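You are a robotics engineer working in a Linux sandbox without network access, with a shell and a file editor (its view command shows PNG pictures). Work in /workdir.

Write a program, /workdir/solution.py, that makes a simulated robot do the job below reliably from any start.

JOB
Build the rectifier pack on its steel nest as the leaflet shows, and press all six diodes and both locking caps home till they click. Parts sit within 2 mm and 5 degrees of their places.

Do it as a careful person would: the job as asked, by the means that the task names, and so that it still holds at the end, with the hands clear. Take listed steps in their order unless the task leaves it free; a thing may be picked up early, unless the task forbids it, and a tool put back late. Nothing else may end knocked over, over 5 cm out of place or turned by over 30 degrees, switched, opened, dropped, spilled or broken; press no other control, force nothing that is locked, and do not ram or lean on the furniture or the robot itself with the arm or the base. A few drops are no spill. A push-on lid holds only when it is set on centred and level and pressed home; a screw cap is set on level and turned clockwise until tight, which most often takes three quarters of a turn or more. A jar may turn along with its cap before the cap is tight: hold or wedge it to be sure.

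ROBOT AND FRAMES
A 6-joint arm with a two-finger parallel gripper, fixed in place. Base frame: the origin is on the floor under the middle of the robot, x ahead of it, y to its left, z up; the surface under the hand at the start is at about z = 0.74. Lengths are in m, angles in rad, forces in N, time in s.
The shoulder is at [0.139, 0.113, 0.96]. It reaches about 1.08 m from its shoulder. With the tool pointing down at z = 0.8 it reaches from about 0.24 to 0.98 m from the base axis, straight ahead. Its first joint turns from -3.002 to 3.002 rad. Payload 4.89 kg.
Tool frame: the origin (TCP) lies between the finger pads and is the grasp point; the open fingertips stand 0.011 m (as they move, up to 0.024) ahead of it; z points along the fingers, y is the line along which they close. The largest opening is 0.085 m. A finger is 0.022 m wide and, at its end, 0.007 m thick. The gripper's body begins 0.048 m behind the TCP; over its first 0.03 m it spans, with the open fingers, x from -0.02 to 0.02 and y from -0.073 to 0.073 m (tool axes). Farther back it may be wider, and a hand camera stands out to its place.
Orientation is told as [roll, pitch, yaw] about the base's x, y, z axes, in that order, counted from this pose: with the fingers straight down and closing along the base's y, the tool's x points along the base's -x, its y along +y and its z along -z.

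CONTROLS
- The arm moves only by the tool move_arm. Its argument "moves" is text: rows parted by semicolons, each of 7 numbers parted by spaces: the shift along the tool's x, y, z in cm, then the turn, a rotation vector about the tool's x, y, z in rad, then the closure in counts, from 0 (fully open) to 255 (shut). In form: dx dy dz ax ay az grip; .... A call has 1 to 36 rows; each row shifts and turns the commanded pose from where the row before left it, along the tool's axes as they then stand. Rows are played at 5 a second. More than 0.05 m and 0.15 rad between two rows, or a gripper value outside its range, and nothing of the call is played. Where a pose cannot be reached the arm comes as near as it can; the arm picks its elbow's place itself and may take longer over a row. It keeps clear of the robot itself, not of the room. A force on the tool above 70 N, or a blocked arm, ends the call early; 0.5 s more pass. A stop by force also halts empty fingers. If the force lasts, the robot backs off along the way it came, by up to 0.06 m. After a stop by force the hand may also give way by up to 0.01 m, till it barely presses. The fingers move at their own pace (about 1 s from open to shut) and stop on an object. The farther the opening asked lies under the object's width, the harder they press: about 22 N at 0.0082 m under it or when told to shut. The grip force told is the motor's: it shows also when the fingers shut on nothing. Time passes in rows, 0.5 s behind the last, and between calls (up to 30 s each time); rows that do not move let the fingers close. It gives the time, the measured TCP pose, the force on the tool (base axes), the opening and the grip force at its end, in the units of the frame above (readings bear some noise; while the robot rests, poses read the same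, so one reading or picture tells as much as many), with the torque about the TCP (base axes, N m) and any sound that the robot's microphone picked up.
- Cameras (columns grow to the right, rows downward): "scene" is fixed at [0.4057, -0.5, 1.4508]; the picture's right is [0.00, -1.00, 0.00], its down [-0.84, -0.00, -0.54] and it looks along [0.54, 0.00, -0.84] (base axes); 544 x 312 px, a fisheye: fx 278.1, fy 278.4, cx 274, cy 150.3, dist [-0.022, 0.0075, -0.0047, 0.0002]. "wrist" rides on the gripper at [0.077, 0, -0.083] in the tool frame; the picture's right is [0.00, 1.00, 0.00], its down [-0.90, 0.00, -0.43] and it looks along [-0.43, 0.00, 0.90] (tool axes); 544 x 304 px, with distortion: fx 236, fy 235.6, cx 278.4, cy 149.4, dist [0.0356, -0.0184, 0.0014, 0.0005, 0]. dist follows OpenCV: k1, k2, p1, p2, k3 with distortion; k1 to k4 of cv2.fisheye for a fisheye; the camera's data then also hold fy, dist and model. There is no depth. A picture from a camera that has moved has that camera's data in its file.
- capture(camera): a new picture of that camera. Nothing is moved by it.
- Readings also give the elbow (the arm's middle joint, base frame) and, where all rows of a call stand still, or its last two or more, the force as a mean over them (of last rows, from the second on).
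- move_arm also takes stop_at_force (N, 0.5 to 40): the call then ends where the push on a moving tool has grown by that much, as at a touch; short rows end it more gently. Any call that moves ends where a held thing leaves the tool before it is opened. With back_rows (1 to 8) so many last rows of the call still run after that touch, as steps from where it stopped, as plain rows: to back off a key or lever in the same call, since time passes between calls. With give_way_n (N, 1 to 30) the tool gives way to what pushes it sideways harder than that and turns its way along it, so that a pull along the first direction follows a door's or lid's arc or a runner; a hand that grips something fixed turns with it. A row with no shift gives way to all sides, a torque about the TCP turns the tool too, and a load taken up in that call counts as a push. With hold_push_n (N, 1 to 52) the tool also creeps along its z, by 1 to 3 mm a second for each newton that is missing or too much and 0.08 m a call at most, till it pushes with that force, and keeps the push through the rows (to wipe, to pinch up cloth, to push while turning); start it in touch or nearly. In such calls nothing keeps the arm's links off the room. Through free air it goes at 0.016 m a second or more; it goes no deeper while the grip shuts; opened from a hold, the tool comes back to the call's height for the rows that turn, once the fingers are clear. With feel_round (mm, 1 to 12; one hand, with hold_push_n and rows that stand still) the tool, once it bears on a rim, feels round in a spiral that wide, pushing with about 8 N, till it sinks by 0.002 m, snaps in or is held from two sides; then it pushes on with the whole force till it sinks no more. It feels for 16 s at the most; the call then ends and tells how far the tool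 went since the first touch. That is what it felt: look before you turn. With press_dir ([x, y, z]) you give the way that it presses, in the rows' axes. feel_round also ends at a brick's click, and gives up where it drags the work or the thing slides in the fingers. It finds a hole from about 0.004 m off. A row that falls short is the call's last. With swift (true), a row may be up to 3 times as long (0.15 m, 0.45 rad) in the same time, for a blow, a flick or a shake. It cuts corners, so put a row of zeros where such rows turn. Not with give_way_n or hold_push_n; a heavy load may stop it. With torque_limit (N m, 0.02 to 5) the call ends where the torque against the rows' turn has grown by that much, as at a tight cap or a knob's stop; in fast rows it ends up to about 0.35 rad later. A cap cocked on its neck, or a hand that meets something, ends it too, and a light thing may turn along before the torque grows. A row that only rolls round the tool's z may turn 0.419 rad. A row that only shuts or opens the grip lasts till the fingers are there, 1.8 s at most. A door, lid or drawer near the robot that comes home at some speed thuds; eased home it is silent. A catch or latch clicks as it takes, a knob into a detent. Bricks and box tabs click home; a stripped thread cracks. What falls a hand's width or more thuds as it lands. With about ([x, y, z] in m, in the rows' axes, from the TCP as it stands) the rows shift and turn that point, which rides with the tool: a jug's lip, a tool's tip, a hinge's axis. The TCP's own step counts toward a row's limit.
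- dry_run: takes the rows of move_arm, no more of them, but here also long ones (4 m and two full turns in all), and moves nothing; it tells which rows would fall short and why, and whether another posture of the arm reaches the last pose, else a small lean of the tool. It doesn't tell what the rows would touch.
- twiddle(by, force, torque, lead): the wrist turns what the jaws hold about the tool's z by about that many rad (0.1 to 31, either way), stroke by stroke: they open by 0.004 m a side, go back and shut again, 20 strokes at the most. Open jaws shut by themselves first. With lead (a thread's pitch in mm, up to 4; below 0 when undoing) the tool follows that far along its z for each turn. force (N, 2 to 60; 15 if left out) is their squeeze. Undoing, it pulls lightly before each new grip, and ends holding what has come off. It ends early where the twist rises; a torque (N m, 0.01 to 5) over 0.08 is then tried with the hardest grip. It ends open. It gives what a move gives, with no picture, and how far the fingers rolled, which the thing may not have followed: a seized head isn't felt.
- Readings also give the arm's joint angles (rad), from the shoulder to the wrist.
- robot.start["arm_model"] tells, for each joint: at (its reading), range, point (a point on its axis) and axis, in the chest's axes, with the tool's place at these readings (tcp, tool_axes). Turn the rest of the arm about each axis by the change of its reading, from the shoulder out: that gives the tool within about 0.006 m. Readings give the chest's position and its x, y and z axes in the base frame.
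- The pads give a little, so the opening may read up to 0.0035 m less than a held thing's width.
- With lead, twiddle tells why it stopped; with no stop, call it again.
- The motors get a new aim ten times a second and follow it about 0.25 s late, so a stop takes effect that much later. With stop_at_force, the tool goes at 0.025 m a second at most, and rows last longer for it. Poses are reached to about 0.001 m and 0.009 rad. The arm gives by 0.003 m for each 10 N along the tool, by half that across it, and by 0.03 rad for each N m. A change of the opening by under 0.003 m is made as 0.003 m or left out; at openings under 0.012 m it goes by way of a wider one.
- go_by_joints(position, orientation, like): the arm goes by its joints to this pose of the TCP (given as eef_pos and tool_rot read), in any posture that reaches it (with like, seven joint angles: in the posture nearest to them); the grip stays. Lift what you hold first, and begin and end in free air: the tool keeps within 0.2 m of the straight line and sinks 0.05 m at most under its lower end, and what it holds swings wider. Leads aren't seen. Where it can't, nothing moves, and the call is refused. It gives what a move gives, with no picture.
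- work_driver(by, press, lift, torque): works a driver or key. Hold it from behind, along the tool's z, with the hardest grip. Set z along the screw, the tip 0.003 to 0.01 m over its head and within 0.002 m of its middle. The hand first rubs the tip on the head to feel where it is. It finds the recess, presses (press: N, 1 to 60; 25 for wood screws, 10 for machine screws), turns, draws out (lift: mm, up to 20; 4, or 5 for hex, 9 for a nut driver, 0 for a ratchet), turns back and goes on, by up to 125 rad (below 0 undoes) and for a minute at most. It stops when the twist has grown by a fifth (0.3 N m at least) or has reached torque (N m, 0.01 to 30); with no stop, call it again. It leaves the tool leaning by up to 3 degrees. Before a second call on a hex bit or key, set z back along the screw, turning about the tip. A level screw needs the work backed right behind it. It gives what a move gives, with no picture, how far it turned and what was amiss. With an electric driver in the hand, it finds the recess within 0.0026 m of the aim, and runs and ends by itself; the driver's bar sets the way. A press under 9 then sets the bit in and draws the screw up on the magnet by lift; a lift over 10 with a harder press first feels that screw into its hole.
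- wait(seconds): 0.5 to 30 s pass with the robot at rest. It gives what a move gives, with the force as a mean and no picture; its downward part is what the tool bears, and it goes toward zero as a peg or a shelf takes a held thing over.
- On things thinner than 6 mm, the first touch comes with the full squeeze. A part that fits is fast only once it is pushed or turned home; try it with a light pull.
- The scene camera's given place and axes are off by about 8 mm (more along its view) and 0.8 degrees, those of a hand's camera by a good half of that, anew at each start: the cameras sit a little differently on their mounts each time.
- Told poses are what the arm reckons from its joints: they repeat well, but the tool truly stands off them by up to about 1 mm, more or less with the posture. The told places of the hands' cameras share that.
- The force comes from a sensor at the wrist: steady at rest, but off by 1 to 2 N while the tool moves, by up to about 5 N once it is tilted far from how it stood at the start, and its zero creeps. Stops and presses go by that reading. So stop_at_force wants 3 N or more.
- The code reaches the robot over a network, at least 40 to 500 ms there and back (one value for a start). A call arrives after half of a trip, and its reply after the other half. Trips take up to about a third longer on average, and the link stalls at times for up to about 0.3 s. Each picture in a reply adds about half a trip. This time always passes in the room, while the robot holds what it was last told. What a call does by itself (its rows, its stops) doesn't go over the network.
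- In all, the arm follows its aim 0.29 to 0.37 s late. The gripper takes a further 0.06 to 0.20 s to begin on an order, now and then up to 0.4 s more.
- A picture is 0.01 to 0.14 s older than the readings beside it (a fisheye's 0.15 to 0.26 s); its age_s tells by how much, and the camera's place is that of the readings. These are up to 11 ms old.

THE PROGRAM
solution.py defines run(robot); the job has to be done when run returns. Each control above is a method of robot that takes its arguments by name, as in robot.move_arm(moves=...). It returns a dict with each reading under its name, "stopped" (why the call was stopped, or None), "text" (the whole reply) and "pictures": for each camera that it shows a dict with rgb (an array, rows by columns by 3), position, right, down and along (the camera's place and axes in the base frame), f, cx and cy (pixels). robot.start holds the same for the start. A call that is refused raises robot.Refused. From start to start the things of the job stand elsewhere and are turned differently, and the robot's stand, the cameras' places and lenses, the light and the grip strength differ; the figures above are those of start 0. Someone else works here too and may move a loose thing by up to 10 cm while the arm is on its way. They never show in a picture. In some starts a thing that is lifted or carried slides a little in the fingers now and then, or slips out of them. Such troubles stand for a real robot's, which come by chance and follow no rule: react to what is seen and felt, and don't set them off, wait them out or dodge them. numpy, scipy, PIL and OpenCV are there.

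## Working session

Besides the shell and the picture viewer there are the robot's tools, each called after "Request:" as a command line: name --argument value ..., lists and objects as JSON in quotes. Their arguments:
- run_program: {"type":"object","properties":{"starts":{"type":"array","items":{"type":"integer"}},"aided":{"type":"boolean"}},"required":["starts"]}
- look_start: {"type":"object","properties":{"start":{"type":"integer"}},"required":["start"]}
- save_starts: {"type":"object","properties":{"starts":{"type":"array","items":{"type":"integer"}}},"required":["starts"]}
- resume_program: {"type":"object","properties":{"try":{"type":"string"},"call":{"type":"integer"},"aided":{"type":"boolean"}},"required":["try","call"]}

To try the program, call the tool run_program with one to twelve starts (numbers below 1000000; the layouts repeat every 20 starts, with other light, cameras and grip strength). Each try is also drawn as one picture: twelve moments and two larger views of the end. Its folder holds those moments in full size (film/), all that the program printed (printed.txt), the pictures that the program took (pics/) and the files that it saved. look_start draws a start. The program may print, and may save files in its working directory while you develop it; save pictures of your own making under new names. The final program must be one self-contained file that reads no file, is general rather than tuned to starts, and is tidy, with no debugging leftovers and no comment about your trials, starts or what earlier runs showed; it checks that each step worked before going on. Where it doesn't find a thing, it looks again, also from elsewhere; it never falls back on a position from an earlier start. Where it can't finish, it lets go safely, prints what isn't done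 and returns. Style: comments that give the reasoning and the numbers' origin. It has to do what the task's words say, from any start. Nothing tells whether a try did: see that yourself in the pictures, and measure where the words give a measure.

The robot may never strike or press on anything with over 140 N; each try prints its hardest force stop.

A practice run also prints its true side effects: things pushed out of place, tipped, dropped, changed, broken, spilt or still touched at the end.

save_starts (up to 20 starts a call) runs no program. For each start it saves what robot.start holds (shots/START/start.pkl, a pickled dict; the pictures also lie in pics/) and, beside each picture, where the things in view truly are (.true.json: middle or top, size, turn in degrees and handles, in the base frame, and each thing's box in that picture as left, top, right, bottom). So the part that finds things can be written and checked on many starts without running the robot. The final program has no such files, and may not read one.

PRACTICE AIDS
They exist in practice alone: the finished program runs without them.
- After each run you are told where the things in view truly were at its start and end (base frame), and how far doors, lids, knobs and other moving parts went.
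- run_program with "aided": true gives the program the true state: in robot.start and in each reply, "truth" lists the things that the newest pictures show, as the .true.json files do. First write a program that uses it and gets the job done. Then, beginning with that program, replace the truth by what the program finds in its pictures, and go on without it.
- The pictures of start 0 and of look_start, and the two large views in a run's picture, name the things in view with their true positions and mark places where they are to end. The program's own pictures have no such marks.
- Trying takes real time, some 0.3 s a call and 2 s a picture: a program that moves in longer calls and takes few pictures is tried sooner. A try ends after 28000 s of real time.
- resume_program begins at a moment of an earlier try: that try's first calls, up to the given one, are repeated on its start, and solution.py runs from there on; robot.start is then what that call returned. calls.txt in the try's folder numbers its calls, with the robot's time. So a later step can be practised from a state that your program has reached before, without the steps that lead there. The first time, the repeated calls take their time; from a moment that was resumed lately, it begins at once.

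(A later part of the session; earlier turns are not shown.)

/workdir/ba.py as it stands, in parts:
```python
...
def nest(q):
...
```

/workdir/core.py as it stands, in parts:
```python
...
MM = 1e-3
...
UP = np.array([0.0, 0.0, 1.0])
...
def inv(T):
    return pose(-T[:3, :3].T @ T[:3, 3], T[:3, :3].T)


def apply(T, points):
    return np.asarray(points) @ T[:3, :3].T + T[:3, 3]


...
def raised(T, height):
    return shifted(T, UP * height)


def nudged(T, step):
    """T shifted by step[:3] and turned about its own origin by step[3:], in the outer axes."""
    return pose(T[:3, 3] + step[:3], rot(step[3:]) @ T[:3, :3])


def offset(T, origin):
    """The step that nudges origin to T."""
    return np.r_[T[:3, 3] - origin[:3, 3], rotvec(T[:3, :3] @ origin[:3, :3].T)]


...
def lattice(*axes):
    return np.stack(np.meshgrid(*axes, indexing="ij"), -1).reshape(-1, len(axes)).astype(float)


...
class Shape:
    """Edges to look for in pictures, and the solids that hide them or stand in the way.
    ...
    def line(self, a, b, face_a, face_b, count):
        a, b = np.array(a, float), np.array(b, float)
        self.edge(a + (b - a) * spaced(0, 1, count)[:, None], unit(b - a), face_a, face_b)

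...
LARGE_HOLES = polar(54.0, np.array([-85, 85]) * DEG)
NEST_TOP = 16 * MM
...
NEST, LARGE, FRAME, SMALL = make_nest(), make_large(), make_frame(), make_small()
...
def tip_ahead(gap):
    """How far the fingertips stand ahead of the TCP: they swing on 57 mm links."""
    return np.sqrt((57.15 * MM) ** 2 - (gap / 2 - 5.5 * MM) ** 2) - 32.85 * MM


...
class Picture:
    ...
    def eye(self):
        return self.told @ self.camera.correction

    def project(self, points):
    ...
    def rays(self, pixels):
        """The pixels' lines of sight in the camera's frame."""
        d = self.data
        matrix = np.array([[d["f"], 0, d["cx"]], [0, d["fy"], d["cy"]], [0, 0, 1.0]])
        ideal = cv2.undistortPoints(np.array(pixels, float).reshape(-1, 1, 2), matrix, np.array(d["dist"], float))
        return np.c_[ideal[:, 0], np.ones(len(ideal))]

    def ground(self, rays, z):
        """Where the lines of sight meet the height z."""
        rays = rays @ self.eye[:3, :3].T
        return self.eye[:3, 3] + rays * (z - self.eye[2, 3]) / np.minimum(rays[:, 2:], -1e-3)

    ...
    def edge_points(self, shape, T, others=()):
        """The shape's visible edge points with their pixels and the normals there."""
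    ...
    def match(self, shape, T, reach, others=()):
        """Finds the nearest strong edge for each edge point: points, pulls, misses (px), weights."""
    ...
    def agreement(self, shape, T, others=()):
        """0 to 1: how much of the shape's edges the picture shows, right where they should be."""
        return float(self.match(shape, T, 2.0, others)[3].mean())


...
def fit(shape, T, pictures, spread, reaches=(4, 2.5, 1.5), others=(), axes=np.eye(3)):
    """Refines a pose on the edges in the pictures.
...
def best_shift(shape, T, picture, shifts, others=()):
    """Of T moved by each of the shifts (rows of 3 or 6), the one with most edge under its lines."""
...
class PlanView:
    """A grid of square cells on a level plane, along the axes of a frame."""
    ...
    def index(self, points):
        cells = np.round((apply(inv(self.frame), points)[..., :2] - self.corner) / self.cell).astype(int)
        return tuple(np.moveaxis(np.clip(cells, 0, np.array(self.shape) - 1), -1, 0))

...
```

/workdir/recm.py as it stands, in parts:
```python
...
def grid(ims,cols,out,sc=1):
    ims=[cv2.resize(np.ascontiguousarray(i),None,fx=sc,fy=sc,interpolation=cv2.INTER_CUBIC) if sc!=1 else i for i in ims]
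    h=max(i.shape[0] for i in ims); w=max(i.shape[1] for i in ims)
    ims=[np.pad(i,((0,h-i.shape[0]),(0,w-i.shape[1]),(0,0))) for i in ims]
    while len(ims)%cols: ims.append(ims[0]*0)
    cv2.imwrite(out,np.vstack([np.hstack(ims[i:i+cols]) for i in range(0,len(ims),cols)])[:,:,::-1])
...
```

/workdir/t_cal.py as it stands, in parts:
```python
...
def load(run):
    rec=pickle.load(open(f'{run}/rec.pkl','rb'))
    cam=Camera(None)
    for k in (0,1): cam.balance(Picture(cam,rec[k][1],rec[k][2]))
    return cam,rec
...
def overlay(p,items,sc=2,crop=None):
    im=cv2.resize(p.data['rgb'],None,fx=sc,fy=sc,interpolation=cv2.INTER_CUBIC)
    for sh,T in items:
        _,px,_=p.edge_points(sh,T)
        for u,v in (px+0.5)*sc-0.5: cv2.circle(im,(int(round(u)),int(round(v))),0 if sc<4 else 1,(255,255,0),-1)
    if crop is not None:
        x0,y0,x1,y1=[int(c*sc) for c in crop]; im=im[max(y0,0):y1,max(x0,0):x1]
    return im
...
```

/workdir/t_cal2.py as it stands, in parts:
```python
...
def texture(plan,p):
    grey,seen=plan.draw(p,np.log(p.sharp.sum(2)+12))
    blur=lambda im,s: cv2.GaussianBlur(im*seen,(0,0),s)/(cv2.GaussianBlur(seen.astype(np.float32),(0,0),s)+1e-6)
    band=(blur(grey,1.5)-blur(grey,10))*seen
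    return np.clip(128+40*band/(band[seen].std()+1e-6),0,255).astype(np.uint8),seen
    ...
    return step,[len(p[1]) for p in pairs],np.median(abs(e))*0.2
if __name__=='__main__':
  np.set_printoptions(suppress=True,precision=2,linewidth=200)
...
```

Request:
run_program --starts '[3,7,9,10,11,12,13,14,15,16]'

```text
start 3: the program ran to its end; ended at 43 s after 28 calls; force stops 0; side effects: none; picture: runs/009_start3/film.png
truly, at the start (base frame, m): large heat sink middle [0.663, 0.079, 0.754], turned 87.0 degrees; lead frame middle [0.661, 0.286, 0.744], turned -172.0 degrees; small heat sink middle [0.835, 0.211, 0.747], turned 133.0 degrees; black diode middle [0.905, 0.051, 0.746], turned 51.0 degrees; black diode middle [0.683, -0.131, 0.746], turned -39.0 degrees; black diode middle [0.89, -0.242, 0.746], turned 82.0 degrees; red diode middle [0.717, -0.058, 0.746], turned -126.0 degrees; red diode middle [0.733, -0.244, 0.746], turned -158.0 degrees; red diode middle [0.82, -0.066, 0.746], turned 164.0 degrees; locking cap middle [0.732, -0.196, 0.746], turned -59.0 degrees; locking cap middle [0.894, 0.095, 0.746], turned 43.0 degrees
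truly, at the end (base frame, m): large heat sink middle [0.663, 0.079, 0.754], turned 87.0 degrees; lead frame middle [0.661, 0.286, 0.744], turned -172.0 degrees; small heat sink middle [0.835, 0.211, 0.747], turned 133.0 degrees; black diode middle [0.905, 0.051, 0.746], turned 51.0 degrees; red diode middle [0.717, -0.058, 0.746], turned -126.0 degrees; red diode middle [0.82, -0.066, 0.746], turned 164.0 degrees; locking cap middle [0.894, 0.095, 0.746], turned 43.0 degrees; rectifier leaflet middle [1.078, 0.133, 0.873], turned -90.0 degrees; bearing carton middle [0.802, 0.405, 0.748], turned -85.0 degrees; brush carton middle [0.897, 0.49, 0.748], turned -98.0 degrees
truly, parts that move: brown mailer right inner wall turns from 90 (shut) to 0 (open) degrees: 0 at the start, 0 to 0 on the way, 0 at the end; brown mailer right wall top turns from 90 (shut) to 0 (open) degrees: 0 at the start, 0 to 0 on the way, 0 at the end; brown mailer right outer wall turns from 90 (shut) to 0 (open) degrees: -0 at the start, -0 to -0 on the way, -0 at the end; brown mailer right back ear turns from 90 (shut) to 0 (open) degrees: 0 at the start, 0 to 0 on the way, 0 at the end; brown mailer right lid wing turns from 90 (shut) to 0 (open) degrees: 0 at the start, 0 to 0 on the way, 0 at the end
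[0.92 0.98] [0.775 0.075 0.74 ] 0.7559 [-1.1  0.5  0.8]

start 7: the program ran to its end; ended at 39 s after 28 calls; force stops 0; side effects: none; picture: runs/009_start7/film.png
truly, at the start (base frame, m): large heat sink middle [0.654, 0.229, 0.754], turned 2.0 degrees; lead frame middle [0.809, 0.246, 0.744], turned -68.0 degrees; small heat sink middle [0.68, 0.021, 0.747], turned 31.0 degrees; black diode middle [0.727, -0.268, 0.746], turned 175.0 degrees; black diode middle [0.872, -0.068, 0.746], turned -62.0 degrees; black diode middle [0.825, -0.023, 0.746], turned 179.0 degrees; red diode middle [0.908, -0.012, 0.746], turned -93.0 degrees; red diode middle [0.682, -0.05, 0.746], turned -10.0 degrees; locking cap middle [0.68, 0.102, 0.746], turned -21.0 degrees; locking cap middle [0.826, -0.137, 0.746], turned -42.0 degrees
truly, at the end (base frame, m): large heat sink middle [0.654, 0.229, 0.754], turned 2.0 degrees; lead frame middle [0.809, 0.246, 0.744], turned -68.0 degrees; small heat sink middle [0.68, 0.021, 0.747], turned 31.0 degrees; black diode middle [0.872, -0.068, 0.746], turned -62.0 degrees; black diode middle [0.825, -0.023, 0.746], turned 179.0 degrees; red diode middle [0.908, -0.012, 0.746], turned -93.0 degrees; red diode middle [0.682, -0.05, 0.746], turned -10.0 degrees; locking cap middle [0.68, 0.102, 0.746], turned -21.0 degrees; locking cap middle [0.826, -0.137, 0.746], turned -42.0 degrees; rectifier leaflet middle [1.081, 0.129, 0.873], turned -80.0 degrees
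truly, parts that move: brown mailer right inner wall turns from 90 (shut) to 0 (open) degrees: 0 at the start, 0 to 0 on the way, 0 at the end; brown mailer right wall top turns from 90 (shut) to 0 (open) degrees: 0 at the start, 0 to 0 on the way, 0 at the end; brown mailer right outer wall turns from 90 (shut) to 0 (open) degrees: -0 at the start, -0 to -0 on the way, -0 at the end
[0.79 0.98] [0.775 0.08  0.74 ] 0.7563 [0.3 0.3 1.5]

start 9: the program ran to its end; ended at 50 s after 30 calls; force stops 0; side effects: none; picture: runs/009_start9/film.png
truly, at the start (base frame, m): large heat sink middle [0.69, 0.175, 0.754], turned -143.0 degrees; lead frame middle [0.724, -0.209, 0.744], turned -170.0 degrees; small heat sink middle [0.849, 0.114, 0.747], turned 170.0 degrees; black diode middle [0.91, -0.045, 0.746], turned -65.0 degrees; black diode middle [0.569, -0.059, 0.746], turned 171.0 degrees; black diode middle [0.604, 0.046, 0.746], turned -31.0 degrees; red diode middle [0.633, -0.103, 0.746], turned 142.0 degrees; red diode middle [0.862, -0.089, 0.746], turned -10.0 degrees; locking cap middle [0.636, -0.253, 0.746], turned 161.0 degrees; regulator carton middle [0.637, 0.305, 0.75], turned -4.0 degrees; bearing carton middle [0.752, 0.305, 0.748], turned -85.0 degrees; brown mailer right inner wall middle [0.683, 0.412, 0.741], turned to 0.0 degrees (shut 90.0, open 0.0); brown mailer right wall top middle [0.683, 0.449, 0.741], turned to 0.0 degrees (shut 90.0, open 0.0)
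truly, at the end (base frame, m): large heat sink middle [0.69, 0.175, 0.754], turned -143.0 degrees; lead frame middle [0.724, -0.209, 0.744], turned -170.0 degrees; small heat sink middle [0.849, 0.114, 0.747], turned 170.0 degrees; black diode middle [0.91, -0.045, 0.746], turned -65.0 degrees; black diode middle [0.569, -0.059, 0.746], turned 171.0 degrees; black diode middle [0.604, 0.046, 0.746], turned -31.0 degrees; red diode middle [0.633, -0.103, 0.746], turned 142.0 degrees; red diode middle [0.862, -0.089, 0.746], turned -10.0 degrees; regulator carton middle [0.637, 0.305, 0.75], turned -4.0 degrees; rectifier leaflet middle [1.068, 0.038, 0.873], turned -85.0 degrees
truly, parts that move: brown mailer right inner wall turns from 90 (shut) to 0 (open) degrees: 0 at the start, 0 to 0 on the way, 0 at the end; brown mailer right wall top turns from 90 (shut) to 0 (open) degrees: 0 at the start, 0 to 0 on the way, 0 at the end; brown mailer right back ear turns from 90 (shut) to 0 (open) degrees: 0 at the start, 0 to 0 on the way, 0 at the end
[0.43 0.89 1.  ] [ 0.73  -0.025  0.74 ] 0.7567 [ 0.6 -0.3  0. ]

start 10: the program ran to its end; ended at 48 s after 28 calls; force stops 0; side effects: none; picture: runs/009_start10/film.png
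truly, at the start (base frame, m): large heat sink middle [0.557, 0.266, 0.754], turned -77.0 degrees; lead frame middle [0.714, 0.306, 0.744], turned -99.0 degrees; small heat sink middle [0.84, 0.292, 0.747], turned -178.0 degrees; black diode middle [0.52, 0.156, 0.746], turned 112.0 degrees; black diode middle [0.757, -0.009, 0.746], turned -120.0 degrees; black diode middle [0.641, 0.231, 0.746], turned -64.0 degrees; red diode middle [0.822, 0.064, 0.746], turned 151.0 degrees; red diode middle [0.707, -0.011, 0.746], turned 159.0 degrees; red diode middle [0.772, 0.092, 0.746], turned 17.0 degrees; locking cap middle [0.632, -0.051, 0.746], turned -165.0 degrees; locking cap middle [0.628, 0.075, 0.746], turned -41.0 degrees
truly, at the end (base frame, m): large heat sink middle [0.557, 0.266, 0.754], turned -77.0 degrees; lead frame middle [0.714, 0.306, 0.744], turned -99.0 degrees; small heat sink middle [0.84, 0.292, 0.747], turned -178.0 degrees; black diode middle [0.757, -0.009, 0.746], turned -120.0 degrees; black diode middle [0.641, 0.231, 0.746], turned -64.0 degrees; red diode middle [0.822, 0.064, 0.746], turned 151.0 degrees; red diode middle [0.707, -0.011, 0.746], turned 159.0 degrees; red diode middle [0.772, 0.092, 0.746], turned 17.0 degrees; locking cap middle [0.632, -0.051, 0.746], turned -165.0 degrees; locking cap middle [0.628, 0.075, 0.746], turned -41.0 degrees; bearing carton middle [0.702, 0.455, 0.748], turned -85.0 degrees; rectifier leaflet middle [0.981, -0.021, 0.873], turned -81.0 degrees; regulator carton middle [0.587, 0.455, 0.75], turned -4.0 degrees; brush carton middle [0.797, 0.54, 0.748], turned -98.0 degrees; brown mailer right inner wall middle [0.633, 0.562, 0.741], turned to 0.0 degrees (shut 90.0, open 0.0)
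truly, parts that move: brown mailer right inner wall turns from 90 (shut) to 0 (open) degrees: 0 at the start, 0 to 0 on the way, 0 at the end; brown mailer right wall top turns from 90 (shut) to 0 (open) degrees: 0 at the start, 0 to 0 on the way, 0 at the end; brown mailer right back ear turns from 90 (shut) to 0 (open) degrees: 0 at the start, 0 to 0 on the way, 0 at the end; brown mailer right outer wall turns from 90 (shut) to 0 (open) degrees: -0 at the start, -0 to -0 on the way, -0 at the end
[0.87 0.92] [0.675 0.125 0.74 ] 0.7562 [-0.3  0.1  0.7]

start 11: the program ran to its end; ended at 46 s after 30 calls; force stops 0; side effects: none; picture: runs/009_start11/film.png
truly, at the start (base frame, m): large heat sink middle [0.618, 0.221, 0.754], turned -5.0 degrees; lead frame middle [0.788, 0.295, 0.744], turned -136.0 degrees; small heat sink middle [0.873, 0.187, 0.747], turned 167.0 degrees; black diode middle [0.812, -0.125, 0.746], turned 60.0 degrees; black diode middle [0.833, -0.076, 0.746], turned -29.0 degrees; black diode middle [0.903, -0.066, 0.746], turned 7.0 degrees; red diode middle [0.63, 0.114, 0.746], turned -110.0 degrees; locking cap middle [0.605, -0.27, 0.746], turned 49.0 degrees; locking cap middle [0.806, -0.229, 0.746], turned -88.0 degrees
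truly, at the end (base frame, m): large heat sink middle [0.618, 0.221, 0.754], turned -5.0 degrees; lead frame middle [0.788, 0.295, 0.744], turned -136.0 degrees; small heat sink middle [0.873, 0.187, 0.747], turned 167.0 degrees; black diode middle [0.812, -0.125, 0.746], turned 60.0 degrees; black diode middle [0.833, -0.076, 0.746], turned -29.0 degrees; red diode middle [0.856, 0.112, 0.746], turned 53.0 degrees; red diode middle [0.63, 0.114, 0.746], turned -110.0 degrees; red diode middle [0.618, -0.077, 0.746], turned -142.0 degrees; bearing carton middle [0.752, 0.405, 0.748], turned -85.0 degrees; regulator carton middle [0.637, 0.405, 0.75], turned -4.0 degrees; rectifier leaflet middle [1.072, 0.04, 0.873], turned -94.0 degrees; brush carton middle [0.847, 0.49, 0.748], turned -98.0 degrees; brown mailer right inner wall middle [0.683, 0.512, 0.741], turned to 0.0 degrees (shut 90.0, open 0.0)
truly, parts that move: brown mailer right inner wall turns from 90 (shut) to 0 (open) degrees: 0 at the start, 0 to 0 on the way, 0 at the end; brown mailer right wall top turns from 90 (shut) to 0 (open) degrees: 0 at the start, 0 to 0 on the way, 0 at the end; brown mailer right back ear turns from 90 (shut) to 0 (open) degrees: 0 at the start, 0 to 0 on the way, 0 at the end; brown mailer right outer wall turns from 90 (shut) to 0 (open) degrees: -0 at the start, -0 to -0 on the way, -0 at the end; brown mailer right lid wing turns from 90 (shut) to 0 (open) degrees: 0 at the start, 0 to 0 on the way, 0 at the end
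[0.29 0.87 0.99] [0.725 0.08  0.74 ] 0.7573 [-0.3  1.2  0.7]

start 12: the program ran to its end; ended at 51 s after 30 calls; force stops 0; side effects: none; picture: runs/009_start12/film.png
truly, at the start (base frame, m): large heat sink middle [0.661, 0.271, 0.754], turned 44.0 degrees; lead frame middle [0.809, 0.297, 0.744], turned -143.0 degrees; small heat sink middle [0.859, 0.167, 0.747], turned -106.0 degrees; black diode middle [0.585, 0.031, 0.746], turned 93.0 degrees; black diode middle [0.859, 0.002, 0.746], turned -38.0 degrees; black diode middle [0.59, -0.279, 0.746], turned 163.0 degrees; red diode middle [0.583, 0.104, 0.746], turned -177.0 degrees; red diode middle [0.707, -0.157, 0.746], turned 134.0 degrees; red diode middle [0.546, -0.053, 0.746], turned -93.0 degrees; locking cap middle [0.89, -0.102, 0.746], turned 19.0 degrees; locking cap middle [0.64, 0.004, 0.746], turned 34.0 degrees; rectifier leaflet middle [1.028, 0.012, 0.873], turned -93.0 degrees
truly, at the end (base frame, m): large heat sink middle [0.661, 0.271, 0.754], turned 44.0 degrees; lead frame middle [0.809, 0.297, 0.744], turned -143.0 degrees; small heat sink middle [0.859, 0.167, 0.747], turned -106.0 degrees; black diode middle [0.585, 0.031, 0.746], turned 93.0 degrees; black diode middle [0.859, 0.002, 0.746], turned -38.0 degrees; black diode middle [0.59, -0.279, 0.746], turned 163.0 degrees; red diode middle [0.583, 0.104, 0.746], turned -177.0 degrees; red diode middle [0.546, -0.053, 0.746], turned -93.0 degrees; locking cap middle [0.64, 0.004, 0.746], turned 34.0 degrees; rectifier leaflet middle [1.028, 0.012, 0.873], turned -93.0 degrees; bearing carton middle [0.752, 0.405, 0.748], turned -85.0 degrees; regulator carton middle [0.637, 0.405,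 0.75], turned -4.0 degrees; brush carton middle [0.847, 0.49, 0.748], turned -98.0 degrees; brown mailer right inner wall middle [0.683, 0.512, 0.741], turned to 0.0 degrees (shut 90.0, open 0.0)
truly, parts that move: brown mailer right inner wall turns from 90 (shut) to 0 (open) degrees: 0 at the start, 0 to 0 on the way, 0 at the end; brown mailer right wall top turns from 90 (shut) to 0 (open) degrees: 0 at the start, 0 to 0 on the way, 0 at the end; brown mailer right back ear turns from 90 (shut) to 0 (open) degrees: 0 at the start, 0 to 0 on the way, 0 at the end
[0.66 0.81 1.  ] [0.735 0.08  0.74 ] 0.7571 [0.5 0.  0.8]

start 13: the program ran to its end; ended at 43 s after 28 calls; force stops 0; side effects: none; picture: runs/009_start13/film.png
truly, at the start (base frame, m): large heat sink middle [0.509, 0.283, 0.754], turned 30.0 degrees; lead frame middle [0.653, 0.282, 0.744], turned -93.0 degrees; small heat sink middle [0.761, 0.31, 0.747], turned -70.0 degrees; black diode middle [0.478, -0.201, 0.746], turned 37.0 degrees; black diode middle [0.529, 0.134, 0.746], turned -5.0 degrees; black diode middle [0.721, 0.06, 0.746], turned 167.0 degrees; red diode middle [0.773, 0.035, 0.746], turned 90.0 degrees; locking cap middle [0.575, 0.124, 0.746], turned -179.0 degrees; locking cap middle [0.744, 0.097, 0.746], turned -127.0 degrees; regulator carton middle [0.537, 0.455, 0.75], turned -4.0 degrees
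truly, at the end (base frame, m): large heat sink middle [0.509, 0.283, 0.754], turned 30.0 degrees; lead frame middle [0.653, 0.282, 0.744], turned -93.0 degrees; small heat sink middle [0.761, 0.31, 0.747], turned -70.0 degrees; black diode middle [0.478, -0.201, 0.746], turned 37.0 degrees; black diode middle [0.529, 0.134, 0.746], turned -5.0 degrees; black diode middle [0.721, 0.06, 0.746], turned 167.0 degrees; red diode middle [0.773, 0.035, 0.746], turned 90.0 degrees; red diode middle [0.73, -0.072, 0.746], turned -68.0 degrees; red diode middle [0.671, -0.024, 0.746], turned 116.0 degrees; locking cap middle [0.575, 0.124, 0.746], turned -179.0 degrees; locking cap middle [0.744, 0.097, 0.746], turned -127.0 degrees; rectifier leaflet middle [0.934, 0.165, 0.873], turned -88.0 degrees; bearing carton middle [0.652, 0.455, 0.748], turned -85.0 degrees; regulator carton middle [0.537, 0.455, 0.75], turned -4.0 degrees; brush carton middle [0.747, 0.54, 0.748], turned -98.0 degrees; brown mailer right inner wall middle [0.583, 0.562, 0.741], turned to 0.0 degrees (shut 90.0, open 0.0)
truly, parts that move: brown mailer right inner wall turns from 90 (shut) to 0 (open) degrees: 0 at the start, 0 to 0 on the way, 0 at the end; brown mailer right wall top turns from 90 (shut) to 0 (open) degrees: 0 at the start, 0 to 0 on the way, 0 at the end; brown mailer right outer wall turns from 90 (shut) to 0 (open) degrees: -0 at the start, -0 to -0 on the way, -0 at the end; brown mailer right back ear turns from 90 (shut) to 0 (open) degrees: 0 at the start, 0 to 0 on the way, 0 at the end
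[0.72 0.96] [0.63  0.135 0.74 ] 0.7563 [ 0.4 -0.1 -0.4]

start 14: the program ran to its end; ended at 45 s after 30 calls; force stops 0; side effects: none; picture: runs/009_start14/film.png
truly, at the start (base frame, m): large heat sink middle [0.545, 0.034, 0.754], turned -86.0 degrees; lead frame middle [0.676, 0.242, 0.744], turned -109.0 degrees; small heat sink middle [0.792, 0.085, 0.747], turned 65.0 degrees; black diode middle [0.764, -0.237, 0.746], turned 78.0 degrees; black diode middle [0.641, -0.078, 0.746], turned 55.0 degrees; black diode middle [0.708, -0.158, 0.746], turned 12.0 degrees; red diode middle [0.778, 0.178, 0.746], turned -159.0 degrees; red diode middle [0.515, -0.091, 0.746], turned 159.0 degrees; red diode middle [0.824, 0.005, 0.746], turned -130.0 degrees; locking cap middle [0.732, -0.201, 0.746], turned 27.0 degrees; locking cap middle [0.838, -0.051, 0.746], turned 47.0 degrees
truly, at the end (base frame, m): large heat sink middle [0.545, 0.034, 0.754], turned -86.0 degrees; lead frame middle [0.676, 0.242, 0.744], turned -109.0 degrees; small heat sink middle [0.792, 0.085, 0.747], turned 65.0 degrees; black diode middle [0.764, -0.237, 0.746], turned 78.0 degrees; black diode middle [0.641, -0.078, 0.746], turned 55.0 degrees; black diode middle [0.708, -0.158, 0.746], turned 12.0 degrees; red diode middle [0.778, 0.178, 0.746], turned -159.0 degrees; red diode middle [0.515, -0.091, 0.746], turned 159.0 degrees; red diode middle [0.824, 0.005, 0.746], turned -130.0 degrees; locking cap middle [0.732, -0.201, 0.746], turned 27.0 degrees; locking cap middle [0.838, -0.051, 0.746], turned 47.0 degrees; rectifier leaflet middle [0.988, -0.034, 0.873], turned -97.0 degrees
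truly, parts that move: brown mailer right inner wall turns from 90 (shut) to 0 (open) degrees: 0 at the start, 0 to 0 on the way, 0 at the end; brown mailer right wall top turns from 90 (shut) to 0 (open) degrees: 0 at the start, 0 to 0 on the way, 0 at the end; brown mailer right back ear turns from 90 (shut) to 0 (open) degrees: 0 at the start, 0 to 0 on the way, 0 at the end; brown mailer right outer wall turns from 90 (shut) to 0 (open) degrees: -0 at the start, -0 to -0 on the way, -0 at the end; brown mailer right lid wing turns from 90 (shut) to 0 (open) degrees: 0 at the start, 0 to 0 on the way, 0 at the end
[0.31 0.77 0.89] [0.675 0.035 0.74 ] 0.7545 [-0.4 -0.2 -1. ]

start 15: the program ran to its end; ended at 45 s after 30 calls; force stops 0; side effects: none; picture: runs/009_start15/film.png
truly, at the start (base frame, m): large heat sink middle [0.386, -0.623, 0.754], turned 5.0 degrees; lead frame middle [0.365, -0.745, 0.744], turned 150.0 degrees; small heat sink middle [0.338, -0.862, 0.747], turned -9.0 degrees; black diode middle [0.269, -0.648, 0.746], turned 33.0 degrees; black diode middle [0.217, -0.593, 0.746], turned 42.0 degrees; red diode middle [0.084, -0.633, 0.746], turned -73.0 degrees; locking cap middle [0.218, -0.638, 0.746], turned 78.0 degrees
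truly, at the end (base frame, m): large heat sink middle [0.386, -0.623, 0.754], turned 5.0 degrees; lead frame middle [0.365, -0.745, 0.744], turned 150.0 degrees; small heat sink middle [0.338, -0.862, 0.747], turned -9.0 degrees; black diode middle [0.269, -0.648, 0.746], turned 33.0 degrees; black diode middle [0.033, -0.83, 0.746], turned -138.0 degrees; red diode middle [0.076, -0.685, 0.746], turned -18.0 degrees; red diode middle [0.203, -0.826, 0.746], turned 158.0 degrees; red diode middle [0.084, -0.633, 0.746], turned -73.0 degrees; locking cap middle [0.218, -0.638, 0.746], turned 78.0 degrees; locking cap middle [0.033, -0.768, 0.746], turned -128.0 degrees; bearing carton middle [0.505, -0.752, 0.748], turned -175.0 degrees; regulator carton middle [0.505, -0.637, 0.75], turned -94.0 degrees; rectifier leaflet middle [0.251, -1.068, 0.873], turned 171.0 degrees; brush carton middle [0.59, -0.847, 0.748], turned 172.0 degrees; brown mailer right inner wall middle [0.612, -0.683, 0.741], turned to 0.0 degrees (shut 90.0, open 0.0)
truly, parts that move: brown mailer right inner wall turns from 90 (shut) to 0 (open) degrees: 0 at the start, 0 to 0 on the way, 0 at the end; brown mailer right wall top turns from 90 (shut) to 0 (open) degrees: 0 at the start, 0 to 0 on the way, 0 at the end; brown mailer right outer wall turns from 90 (shut) to 0 (open) degrees: -0 at the start, -0 to -0 on the way, -0 at the end; brown mailer right back ear turns from 90 (shut) to 0 (open) degrees: 0 at the start, 0 to 0 on the way, 0 at the end
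[0.29 0.76 0.95] [ 0.185 -0.735  0.74 ] 0.7559 [-0.2 -0.1  0.7]

start 16: the program ran to its end; ended at 46 s after 32 calls; force stops 0; side effects: none; picture: runs/009_start16/film.png
truly, at the start (base frame, m): large heat sink middle [0.576, 0.013, 0.754], turned -133.0 degrees; lead frame middle [0.615, 0.211, 0.744], turned -31.0 degrees; small heat sink middle [0.831, 0.032, 0.747], turned 169.0 degrees; black diode middle [0.634, 0.13, 0.746], turned -61.0 degrees; black diode middle [0.779, -0.138, 0.746], turned -48.0 degrees; black diode middle [0.633, -0.099, 0.746], turned -144.0 degrees; red diode middle [0.607, -0.159, 0.746], turned -41.0 degrees; red diode middle [0.516, -0.136, 0.746], turned 36.0 degrees; red diode middle [0.785, -0.038, 0.746], turned 175.0 degrees; locking cap middle [0.647, -0.235, 0.746], turned -137.0 degrees
truly, at the end (base frame, m): large heat sink middle [0.576, 0.013, 0.754], turned -133.0 degrees; lead frame middle [0.615, 0.211, 0.744], turned -31.0 degrees; small heat sink middle [0.831, 0.032, 0.747], turned 169.0 degrees; black diode middle [0.634, 0.13, 0.746], turned -61.0 degrees; black diode middle [0.779, -0.138, 0.746], turned -48.0 degrees; black diode middle [0.633, -0.099, 0.746], turned -144.0 degrees; red diode middle [0.785, -0.038, 0.746], turned 175.0 degrees; rectifier leaflet middle [0.994, 0.023, 0.873], turned -91.0 degrees; bearing carton middle [0.702, 0.355, 0.748], turned -85.0 degrees; regulator carton middle [0.587, 0.355, 0.75], turned -4.0 degrees; brush carton middle [0.797, 0.44, 0.748], turned -98.0 degrees; brown mailer right inner wall middle [0.633, 0.462, 0.741], turned to 0.0 degrees (shut 90.0, open 0.0)
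truly, parts that move: brown mailer right inner wall turns from 90 (shut) to 0 (open) degrees: 0 at the start, 0 to 0 on the way, 0 at the end; brown mailer right wall top turns from 90 (shut) to 0 (open) degrees: 0 at the start, 0 to 0 on the way, 0 at the end; brown mailer right back ear turns from 90 (shut) to 0 (open) degrees: 0 at the start, 0 to 0 on the way, 0 at the end; brown mailer right outer wall turns from 90 (shut) to 0 (open) degrees: -0 at the start, -0 to -0 on the way, -0 at the end
[0.21 0.66 0.89 0.97] [0.675 0.03  0.74 ] 0.7562 [-0.7  0.8  0.3]
```

```bash
cd /workdir && cat > t_pad.py <<'EOF'
from t_cal2 import *
import copy,os
def pads(gap,c):
    X,a,b,L,d=c; s=Shape('pads'); h,t=gap/2/MM,tip_ahead(gap)/MM; out=np.array([1.,0,0])
    for side in (-1,1):
        yi,yo=side*(h+a),side*(h+b)
        for y in (yi,yo): s.line([X,y,t-5],[X,y,t-L+2],out,out,14)
        for z in (t-d,t-L): s.line([X,yi+side,z],[X,yo-side,z],out,out,5)
    return s
C0=np.array([11,1.6,7,37.3,3.0])
def whole(p):
    w=copy.copy(p); w.open=np.ones_like(p.open); return w
def finger_cal(cam,p,c,coarse=True):
    w=whole(p); sh=pads(p.gap,c); T=p.tool
    if coarse:
        for r,st in ((12,1.0),(3,0.5)):
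            g=np.arange(-r,r+.1,st)*MM; T=best_shift(sh,T,w,lattice(g,g,g))
    T=fit(sh,T,[w],[2*MM]*3+[0.008]*3,(3,2,1.5))
    return offset(inv(p.told)@p.tool@inv(T)@p.eye,np.eye(4)),w.agreement(sh,T)
def pairs_of(cam,nest,pictures,reach=6):
    plan=PlanView(raised(nest,NEST_TOP),(-0.05,0.09),(-0.1,0.1),0.5*MM)
    drawn=[texture(plan,p) for p in pictures]; pairs=[]; half=24
    spots=lattice(np.arange(-15,60,15),np.arange(-60,61,15),[16])*MM
    spots=[s for s in spots if np.linalg.norm(s[:2]-LARGE_HOLES[:,:2]*MM,axis=1).min()>0.02]
    for k0 in range(len(pictures)):
      first,seen0=drawn[k0]
      for k in range(k0):
        image,seen=drawn[k]; a,b=[],[]
        for s in spots:
            i,j=plan.index(apply(nest,s)); r=half+reach
            near=np.s_[i-half:i+half+1,j-half:j+half+1]; wide=np.s_[i-r:i+r+1,j-r:j+r+1]
            if not (seen0[near].all() and seen[near].all()): continue
            sc=cv2.matchTemplate(image[wide],first[near],cv2.TM_CCOEFF_NORMED)
            u,v=np.unravel_index(sc[1:-1,1:-1].argmax(),sc[1:-1,1:-1].shape); u+=1;v+=1
            if sc[u,v]<0.6 or sc[u,v]<sc.max(): continue
            du=0.5*(sc[u-1,v]-sc[u+1,v])/(sc[u-1,v]-2*sc[u,v]+sc[u+1,v]); dv=0.5*(sc[u,v-1]-sc[u,v+1])/(sc[u,v-1]-2*sc[u,v]+sc[u,v+1])
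            a.append(plan.points[i,j]); b.append(plan.points[i,j]+nest[:3,:3]@[u+du-reach,v+dv-reach,0]*plan.cell)
        if a: pairs.append((pictures[k0],pictures[k],pictures[k0].rays(pictures[k0].project(np.array(a))),pictures[k].rays(pictures[k].project(np.array(b)))))
    return pairs
if __name__=='__main__':
  np.set_printoptions(suppress=True,precision=2,linewidth=200)
  D=[]
  for run in sorted(glob.glob('runs/009_*')):
    cam,rec=load(run); N,zt,f=pickle.load(open(run+'/touch.pkl','rb'))
    ps=[(t,Picture(cam,d,g)) for t,d,g in rec]
    cs=[finger_cal(cam,p,C0) for t,p in ps if p.gap>0.08]
    x=np.median([c for c,a in cs],0); cam.correction=nudged(np.eye(4),x)
    print(run,x*1000,np.abs([c-x for c,a in cs]).max(0)*1000,np.array([a for c,a in cs]))
    ps=[(t,Picture(cam,d,g)) for t,d,g in rec]
    meas=[]
    for t,p in ps:
        w=whole(p); sh=pads(p.gap,C0); T=fit(sh,p.tool,[w],[1*MM]*3+[0.004]*3,(3,2))
        pts,px,nr=w.edge_points(sh,T)
        if len(pts)!=len(sh.edges): continue
        _,_,miss,wt=w.match(sh,T,2.0); meas.append((p,px+nr*miss[:,None],nr,wt))
    pr=pairs_of(cam,N,[p for t,p in ps if t=='cal'],8)
    D.append((run,cam,meas,pr,x,zt))
  pickle.dump(D,open('pad.pkl','wb'))
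EOF
python3 t_pad.py
cat > t_pad2.py <<'EOF'
from t_pad import *
np.set_printoptions(suppress=True,precision=2,linewidth=200)
D=pickle.load(open('pad.pkl','rb'))
def rf(d,x,c,only=None):
    run,cam,meas,pr,x0,zt=d; cam.correction=nudged(np.eye(4),x[:6]); out=[]; cache={}
    for p,px,nr,wt in meas:
        if only and (p.gap>0.08)!=(only=='open'): continue
        if p.gap not in cache: cache[p.gap]=pads(p.gap,c).edges[:,:3]
        out.append(((p.project(apply(p.tool,cache[p.gap]))-px)*nr).sum(1)*np.sqrt(wt))
    return np.concatenate(out)
def rt(d,x):
    run,cam,meas,pr,x0,zt=d; cam.correction=nudged(np.eye(4),x[:6]); z=0.756+x[6]
    return np.concatenate([(p.ground(a,z)-q.ground(b,z))[:,:2].ravel() for p,q,a,b in pr])/MM
def num(f,x,h):
    r=f(x); return r,np.array([(f(x+np.eye(len(x))[i]*h[i])-r)/h[i] for i in range(len(x))]).T
n=len(D); X=np.array([np.r_[d[4],0] for d in D]); c=C0.copy()
for it in range(5):
    H=np.zeros((7*n+5,)*2); g=np.zeros(7*n+5)
    for i,d in enumerate(D):
        idx=np.r_[7*i:7*i+7,7*n:7*n+5]
        r,J=num(lambda v:np.r_[rf(d,v[:7],v[7:])/0.4,rt(d,v[:7])/0.2],np.r_[X[i],c],[1e-5]*7+[0.01]*5)
        w=1/(1+r**2); H[np.ix_(idx,idx)]+=J.T@(J*w[:,None]); g[idx]-=J.T@(w*r)
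    s=np.linalg.solve(H+1e-6*np.eye(len(g)),g); X+=s[:7*n].reshape(n,7); c+=s[7*n:]
print('c',c,np.sqrt(np.diag(np.linalg.inv(H)))[-5:])
for d,x in zip(D,X):
    out=[]
    for only in ('open',None):
        xf=least_squares(lambda v:rf(d,v,c,only)/0.3,x[:6],loss='cauchy',x_scale=1e-3).x
        z=least_squares(lambda v:rt(d,np.r_[xf,v])/0.2,[0.],loss='cauchy',x_scale=1e-3).x
        out+=[(xf-x[:6])*1000,z*1000,round(np.median(abs(rt(d,np.r_[xf,z]))),2)]
    print(d[0][9:],x*1000,'touch',round((d[5]-0.756)*1000,1),'fing',round(np.median(abs(rf(d,x,c))),2),'tex',round(np.median(abs(rt(d,x))),2),'|',*out)
EOF
python3 t_pad2.py
```

```text
runs/009_start10 [  0.14  -1.05 -10.06  -3.12   2.36  -3.25] [0.4  0.64 0.09 6.83 2.77 1.62] [0.82 0.8  0.86]
runs/009_start11 [-0.04 -1.16 -6.01 -1.97  0.8   2.2 ] [0.28 4.56 9.09 2.85 1.8  3.37] [0.89 0.49 0.92 0.88]
runs/009_start12 [ 1.26 -3.49  1.39  4.51  0.16  3.86] [0.58 0.47 0.55 5.29 5.95 3.73] [0.74 0.73 0.78 0.74]
runs/009_start13 [ 1.06 -0.54 -0.87  3.51 -3.94  2.56] [0.1  0.82 0.14 9.65 0.54 0.64] [0.83 0.86 0.89]
runs/009_start14 [ -5.97  -1.49 -11.77  -4.43   0.55  -3.06] [0.45 0.52 0.11 5.73 2.77 2.32] [0.85 0.81 0.91 0.9 ]
runs/009_start15 [-4.86 -1.51 -9.89  4.47  2.28 -2.53] [0.34 2.83 5.87 2.93 2.73 2.85] [0.8  0.79 0.61 0.92]
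runs/009_start16 [-0.23 -0.94  4.5   1.16  2.16 -4.19] [0.46 0.4  0.23 5.1  1.81 5.23] [0.85 0.81 0.82 0.89 0.89]
runs/009_start3 [-0.42 -0.75 -6.46  0.41  1.75 -6.81] [0.68 4.23 9.17 7.3  1.17 9.88] [0.75 0.81 0.45]
runs/009_start7 [-2.48  1.05  1.45 -1.2   1.8   1.04] [0.19 0.47 0.08 5.76 1.68 0.44] [0.81 0.87 0.84]
runs/009_start9 [ 3.16 -2.36 -1.24 -1.35  3.48  4.63] [0.39 0.28 0.12 3.12 2.61 1.65] [0.92 0.85 0.92 0.87]
c [11.2   1.54  6.74 37.26  3.22] [0.02 0.   0.   0.02 0.02]
start10 [-0.45 -1.65 -9.52 -6.32  7.29 -3.35  0.49] touch 0.2 fing 0.17 tex 0.12 | [ 0.01  0.4  -0.24  1.86 -0.68 -1.25] [0.67] 0.2 [ 0.22  0.39 -0.    3.53 -1.52  0.56] [0.39] 0.24
start11 [-0.27 -1.24 -5.57 -1.65  2.15  0.51  1.77] touch 1.3 fing 0.11 tex 0.12 | [-0.08 -0.14 -0.16 -2.03  0.14  0.38] [1.95] 0.19 [ 0.25  0.27 -0.15  2.86 -1.87  1.96] [1.77] 0.24
start12 [ 1.32 -3.36  1.78  6.6   0.82  7.01  0.93] touch 1.1 fing 0.16 tex 0.13 | [-0.16 -0.06 -0.16 -0.97  0.01 -2.19] [1.13] 0.22 [ 0.13  0.27 -0.26  3.17 -1.99 -1.09] [0.99] 0.24
start13 [ 1.63 -0.64 -0.31  4.09 -7.4   6.29  0.22] touch 0.3 fing 0.19 tex 0.08 | [-0.32  0.22 -0.35  1.56  1.59 -2.91] [0.4] 0.18 [-0.21  0.25 -0.12  2.76  1.71 -0.77] [0.18] 0.2
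start14 [ -5.85  -1.9  -11.9   -6.99   0.76  -0.97   0.13] touch -1.5 fing 0.25 tex 0.14 | [-0.33 -0.1   0.5  -1.98  1.39 -2.95] [0.27] 0.35 [-0.01 -0.26  0.73 -2.45  0.06 -0.26] [0.33] 0.25
start15 [-5.08 -1.33 -9.56  6.74  4.18 -2.52  0.11] touch -0.1 fing 0.16 tex 0.15 | [-0.03  0.06 -0.15 -0.36 -0.58 -1.12] [0.22] 0.16 [ 0.1   0.47 -0.21  4.4  -1.32 -0.5 ] [0.05] 0.24
start16 [ 0.05 -1.17  4.83 -0.2   2.03 -2.74 -0.02] touch 0.2 fing 0.16 tex 0.16 | [-0.35  0.03 -0.11 -0.35  2.09 -1.81] [0.08] 0.19 [ 0.04  0.2  -0.12  2.19 -0.64 -0.14] [-0.04] 0.19
start3 [ -0.26  -2.17  -5.55 -10.5    0.95  -4.58  -0.35] touch -0.1 fing 0.13 tex 0.17 | [-0.35  0.17 -0.4   0.67  2.21 -2.49] [-0.12] 0.26 [-0.27  0.29 -0.33  2.89  2.08 -1.4 ] [-0.17] 0.25
start7 [-2.4   0.79  1.97 -2.04  2.4   2.96  0.71] touch 0.3 fing 0.14 tex 0.14 | [-0.13  0.11 -0.27 -0.01  0.09 -1.89] [0.9] 0.2 [ 0.12 -0.02  0.01 -0.12 -1.3  -0.1 ] [0.69] 0.15
start9 [ 3.13 -2.49 -1.1  -1.96  4.5   6.14  0.41] touch 0.7 fing 0.12 tex 0.15 | [-0.3  -0.01  0.07 -0.4   1.54 -2.13] [0.43] 0.18 [-0.06 -0.24  0.28 -2.43  0.23 -0.7 ] [0.47] 0.23
```

```bash
cd /workdir && cat > t_x.py <<'EOF'
from t_pad import *
np.set_printoptions(suppress=True,precision=2,linewidth=200)
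for run in sorted(glob.glob('runs/009_*')):
    cam,rec=load(run); N,zt,f=pickle.load(open(run+'/touch.pkl','rb'))
    t,d,g=rec[-2]; p=Picture(cam,d,g)
    print(run,t,g,round(zt*1000,2),apply(p.tool,UP*tip_ahead(g))*1000,f,d['age_s'] if 'age_s' in d else None)
EOF
python3 t_x.py; tail -8 runs/009_start14/calls.txt; ls runs/009_start14
```

```text
runs/009_start10 touch 0.0029 756.18 [665.02 125.24 756.53] [-0.3  0.1  0.7] 0.128
runs/009_start11 touch 0.0027 757.33 [715.19  79.8  757.23] [-0.3  1.2  0.7] 0.025
runs/009_start12 touch 0.0013 757.09 [725.35  79.9  757.05] [0.5 0.  0.8] 0.024
runs/009_start13 touch 0.0023 756.25 [619.81 134.78 756.16] [ 0.4 -0.1 -0.4] 0.028
runs/009_start14 touch 0.0027 754.54 [665.29  34.99 754.83] [-0.4 -0.2 -1. ] 0.035
runs/009_start15 touch 0.0016 755.87 [ 184.51 -724.65  756.  ] [-0.2 -0.1  0.7] 0.021
runs/009_start16 touch 0.002 756.17 [664.27  30.27 755.83] [-0.7  0.8  0.3] 0.029
runs/009_start3 touch 0.0019 755.93 [764.95  74.91 755.89] [-1.1  0.5  0.8] 0.013
runs/009_start7 touch 0.0011 756.31 [764.34  79.86 756.6 ] [0.3 0.3 1.5] 0.1
runs/009_start9 touch 0.0026 756.7 [719.75 -24.71 756.37] [ 0.6 -0.3  0. ] 0.041
23 36.4 s move_arm
24 36.5 s capture
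25 37.9 s move_arm
26 40.7 s move_arm
27 40.8 s capture
28 42.1 s move_arm
29 44.5 s move_arm
30 44.6 s capture
calls.txt
film
film.png
pics
printed.txt
rec.pkl
solution.py
touch.pkl
```

```bash
cd /workdir && cat > t_x.py <<'EOF'
from t_pad import *
np.set_printoptions(suppress=True,precision=2,linewidth=200)
ims=[]; C=np.array([11.2,1.54,6.74,37.26,3.22])
for run in ('runs/009_start14','runs/009_start10'):
    cam,rec=load(run)
    p=Picture(cam,*rec[-1][1:]); x,a=finger_cal(cam,p,C); cam.correction=nudged(np.eye(4),x); print(x*1000,a)
    for k,crop in ((-1,(120,170,220,280)),(-1,(350,170,450,280)),(-2,(240,150,340,260))):
        p=whole(Picture(cam,*rec[k][1:]))
        ims.append(overlay(p,[(pads(p.gap,C),p.tool)],5,crop))
recm.grid(ims,3,'v/a.png')
EOF
python3 t_x.py
```

```text
[ -5.96  -1.94 -11.39  -8.29   0.79  -3.01] 0.95899530725254
[-0.1  -1.31 -9.69 -5.13  4.12 -3.8 ] 0.9652753710822016
```

View /workdir/v/a.png

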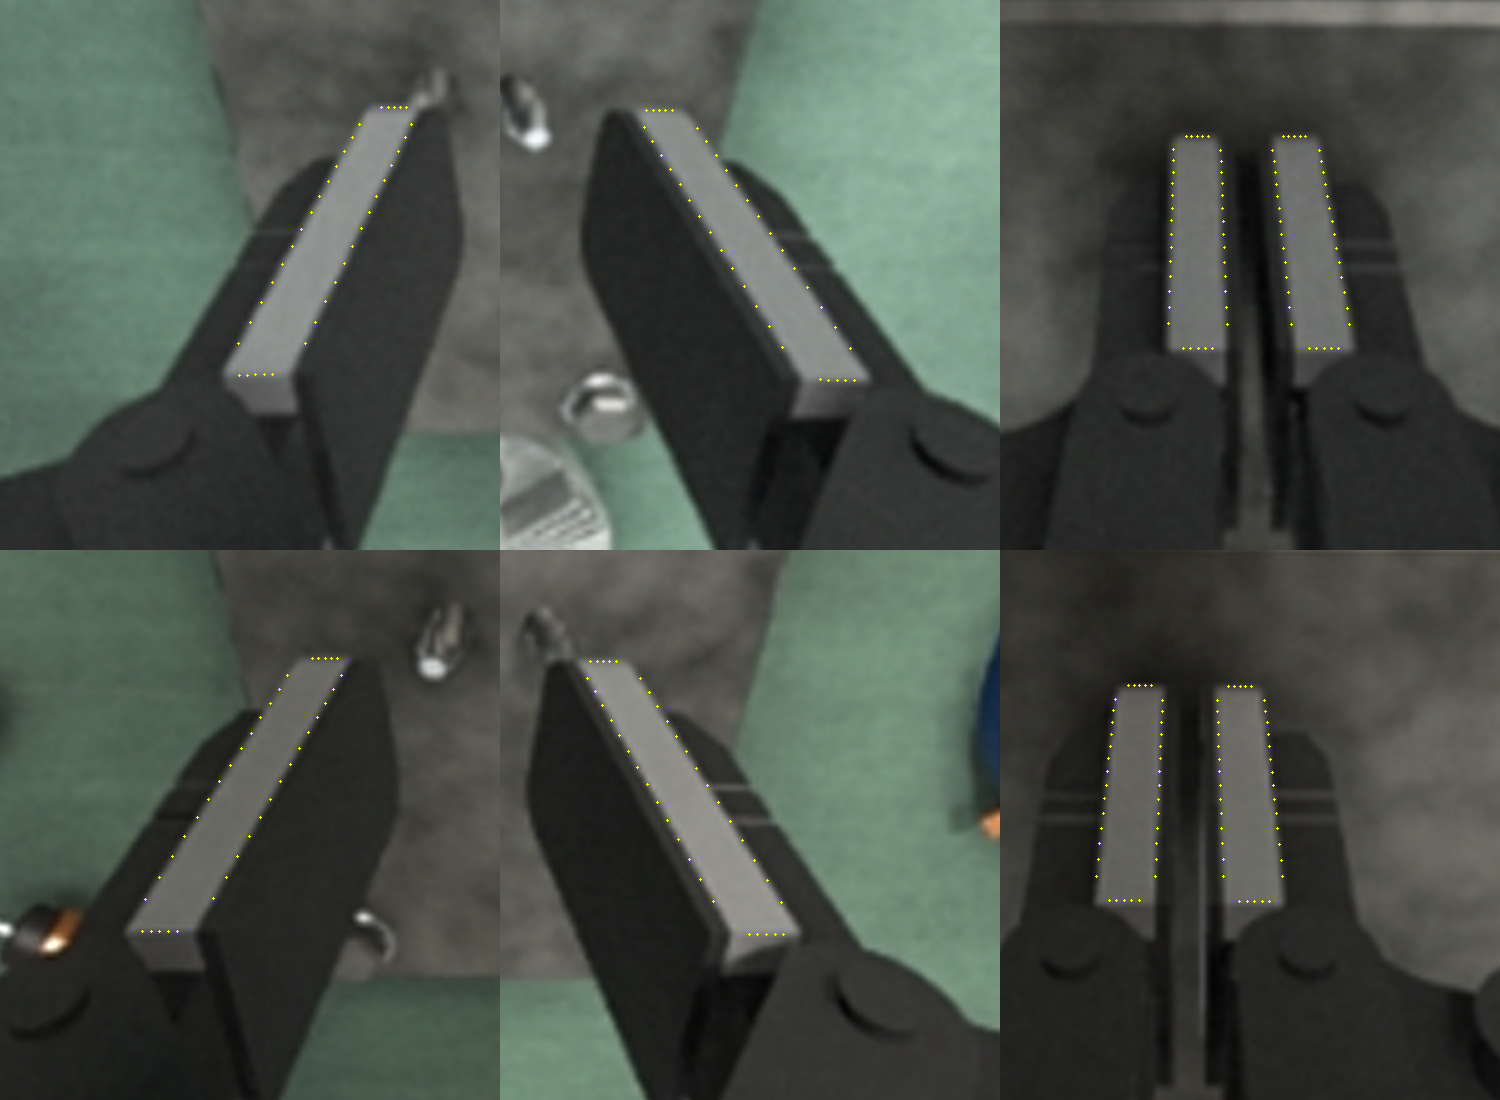

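```bash
cd /workdir && cat > t_x.py <<'EOF'
from t_pad import *
np.set_printoptions(suppress=True,precision=2,linewidth=200)
ims=[]; C=np.array([11.2,1.54,6.74,37.26,3.22])
D={d[0]:d for d in pickle.load(open('pad.pkl','rb'))}
for run in sorted(glob.glob('runs/009_*')):
    cam,rec=load(run); N,zt,f=pickle.load(open(run+'/touch.pkl','rb'))
    p=Picture(cam,*rec[-1][1:]); x,a=finger_cal(cam,p,C); cam.correction=nudged(np.eye(4),x)
    out=[]
    ps=[Picture(cam,d,g) for t,d,g in rec if t in('cal','touch','open')]
    N=fit(NEST,N,ps,[0.01,0.01,0.002,0,0,0.05],(12,6,3,1.5))
    for p in ps:
        T=fit(NEST,N,[p],[0.002,0.002,0.003,0,0,0.01],(3,2,1.5)); out.append(T[2,3]+0.016-0.756)
    print(run[9:],'touch',round(zt*1000-756,1),'all',round(N[2,3]*1000-740,2),np.array(out)*1000,p.data['f'],np.round(p.data['dist'],3))
EOF
python3 t_x.py
```

```text
start10 touch 0.2 all 0.39 [0.91 0.84 0.62 0.29 0.63 0.63 0.68 0.03 0.25] 236.0 [ 0.04 -0.02  0.    0.    0.  ]
start11 touch 1.3 all 1.55 [2.22 1.31 1.93 1.34 2.2  1.64 1.37 0.71 1.48] 236.0 [ 0.04 -0.02  0.    0.    0.  ]
start12 touch 1.1 all 0.8 [1.29 1.45 0.98 0.73 0.85 0.78 0.75 1.06 0.89] 236.0 [ 0.04 -0.02  0.    0.    0.  ]
start13 touch 0.3 all 0.3 [ 0.48  0.45  0.8  -0.04 -0.01  0.29  0.35  0.27  0.03] 236.0 [ 0.04 -0.02  0.    0.    0.  ]
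start14 touch -1.5 all -1.56 [-0.67 -0.86 -0.3  -1.39 -1.09  0.38 -1.51 -1.76 -1.34] 236.0 [ 0.04 -0.02  0.    0.    0.  ]
start15 touch -0.1 all -0.67 [ 0.05  0.07 -0.64 -0.37  0.39 -0.02 -0.51 -0.88 -0.57] 236.0 [ 0.04 -0.02  0.    0.    0.  ]
start16 touch 0.2 all 0.01 [ 0.19  0.21  0.59 -0.35  0.48  0.44 -0.4  -0.44 -0.1 ] 236.0 [ 0.04 -0.02  0.    0.    0.  ]
start3 touch -0.1 all 2.44 [3.32 3.23 3.61 2.61 3.69 2.83 3.22 2.36 2.54] 236.0 [ 0.04 -0.02  0.    0.    0.  ]
start7 touch 0.3 all 0.35 [ 0.95  0.46  1.06 -0.    0.54  0.86  0.09  0.02  0.32] 236.0 [ 0.04 -0.02  0.    0.    0.  ]
start9 touch 0.7 all 0.86 [ 0.85  0.37 -0.07  0.29  0.37 -0.5   0.27  0.18  0.03] 236.0 [ 0.04 -0.02  0.    0.    0.  ]
```

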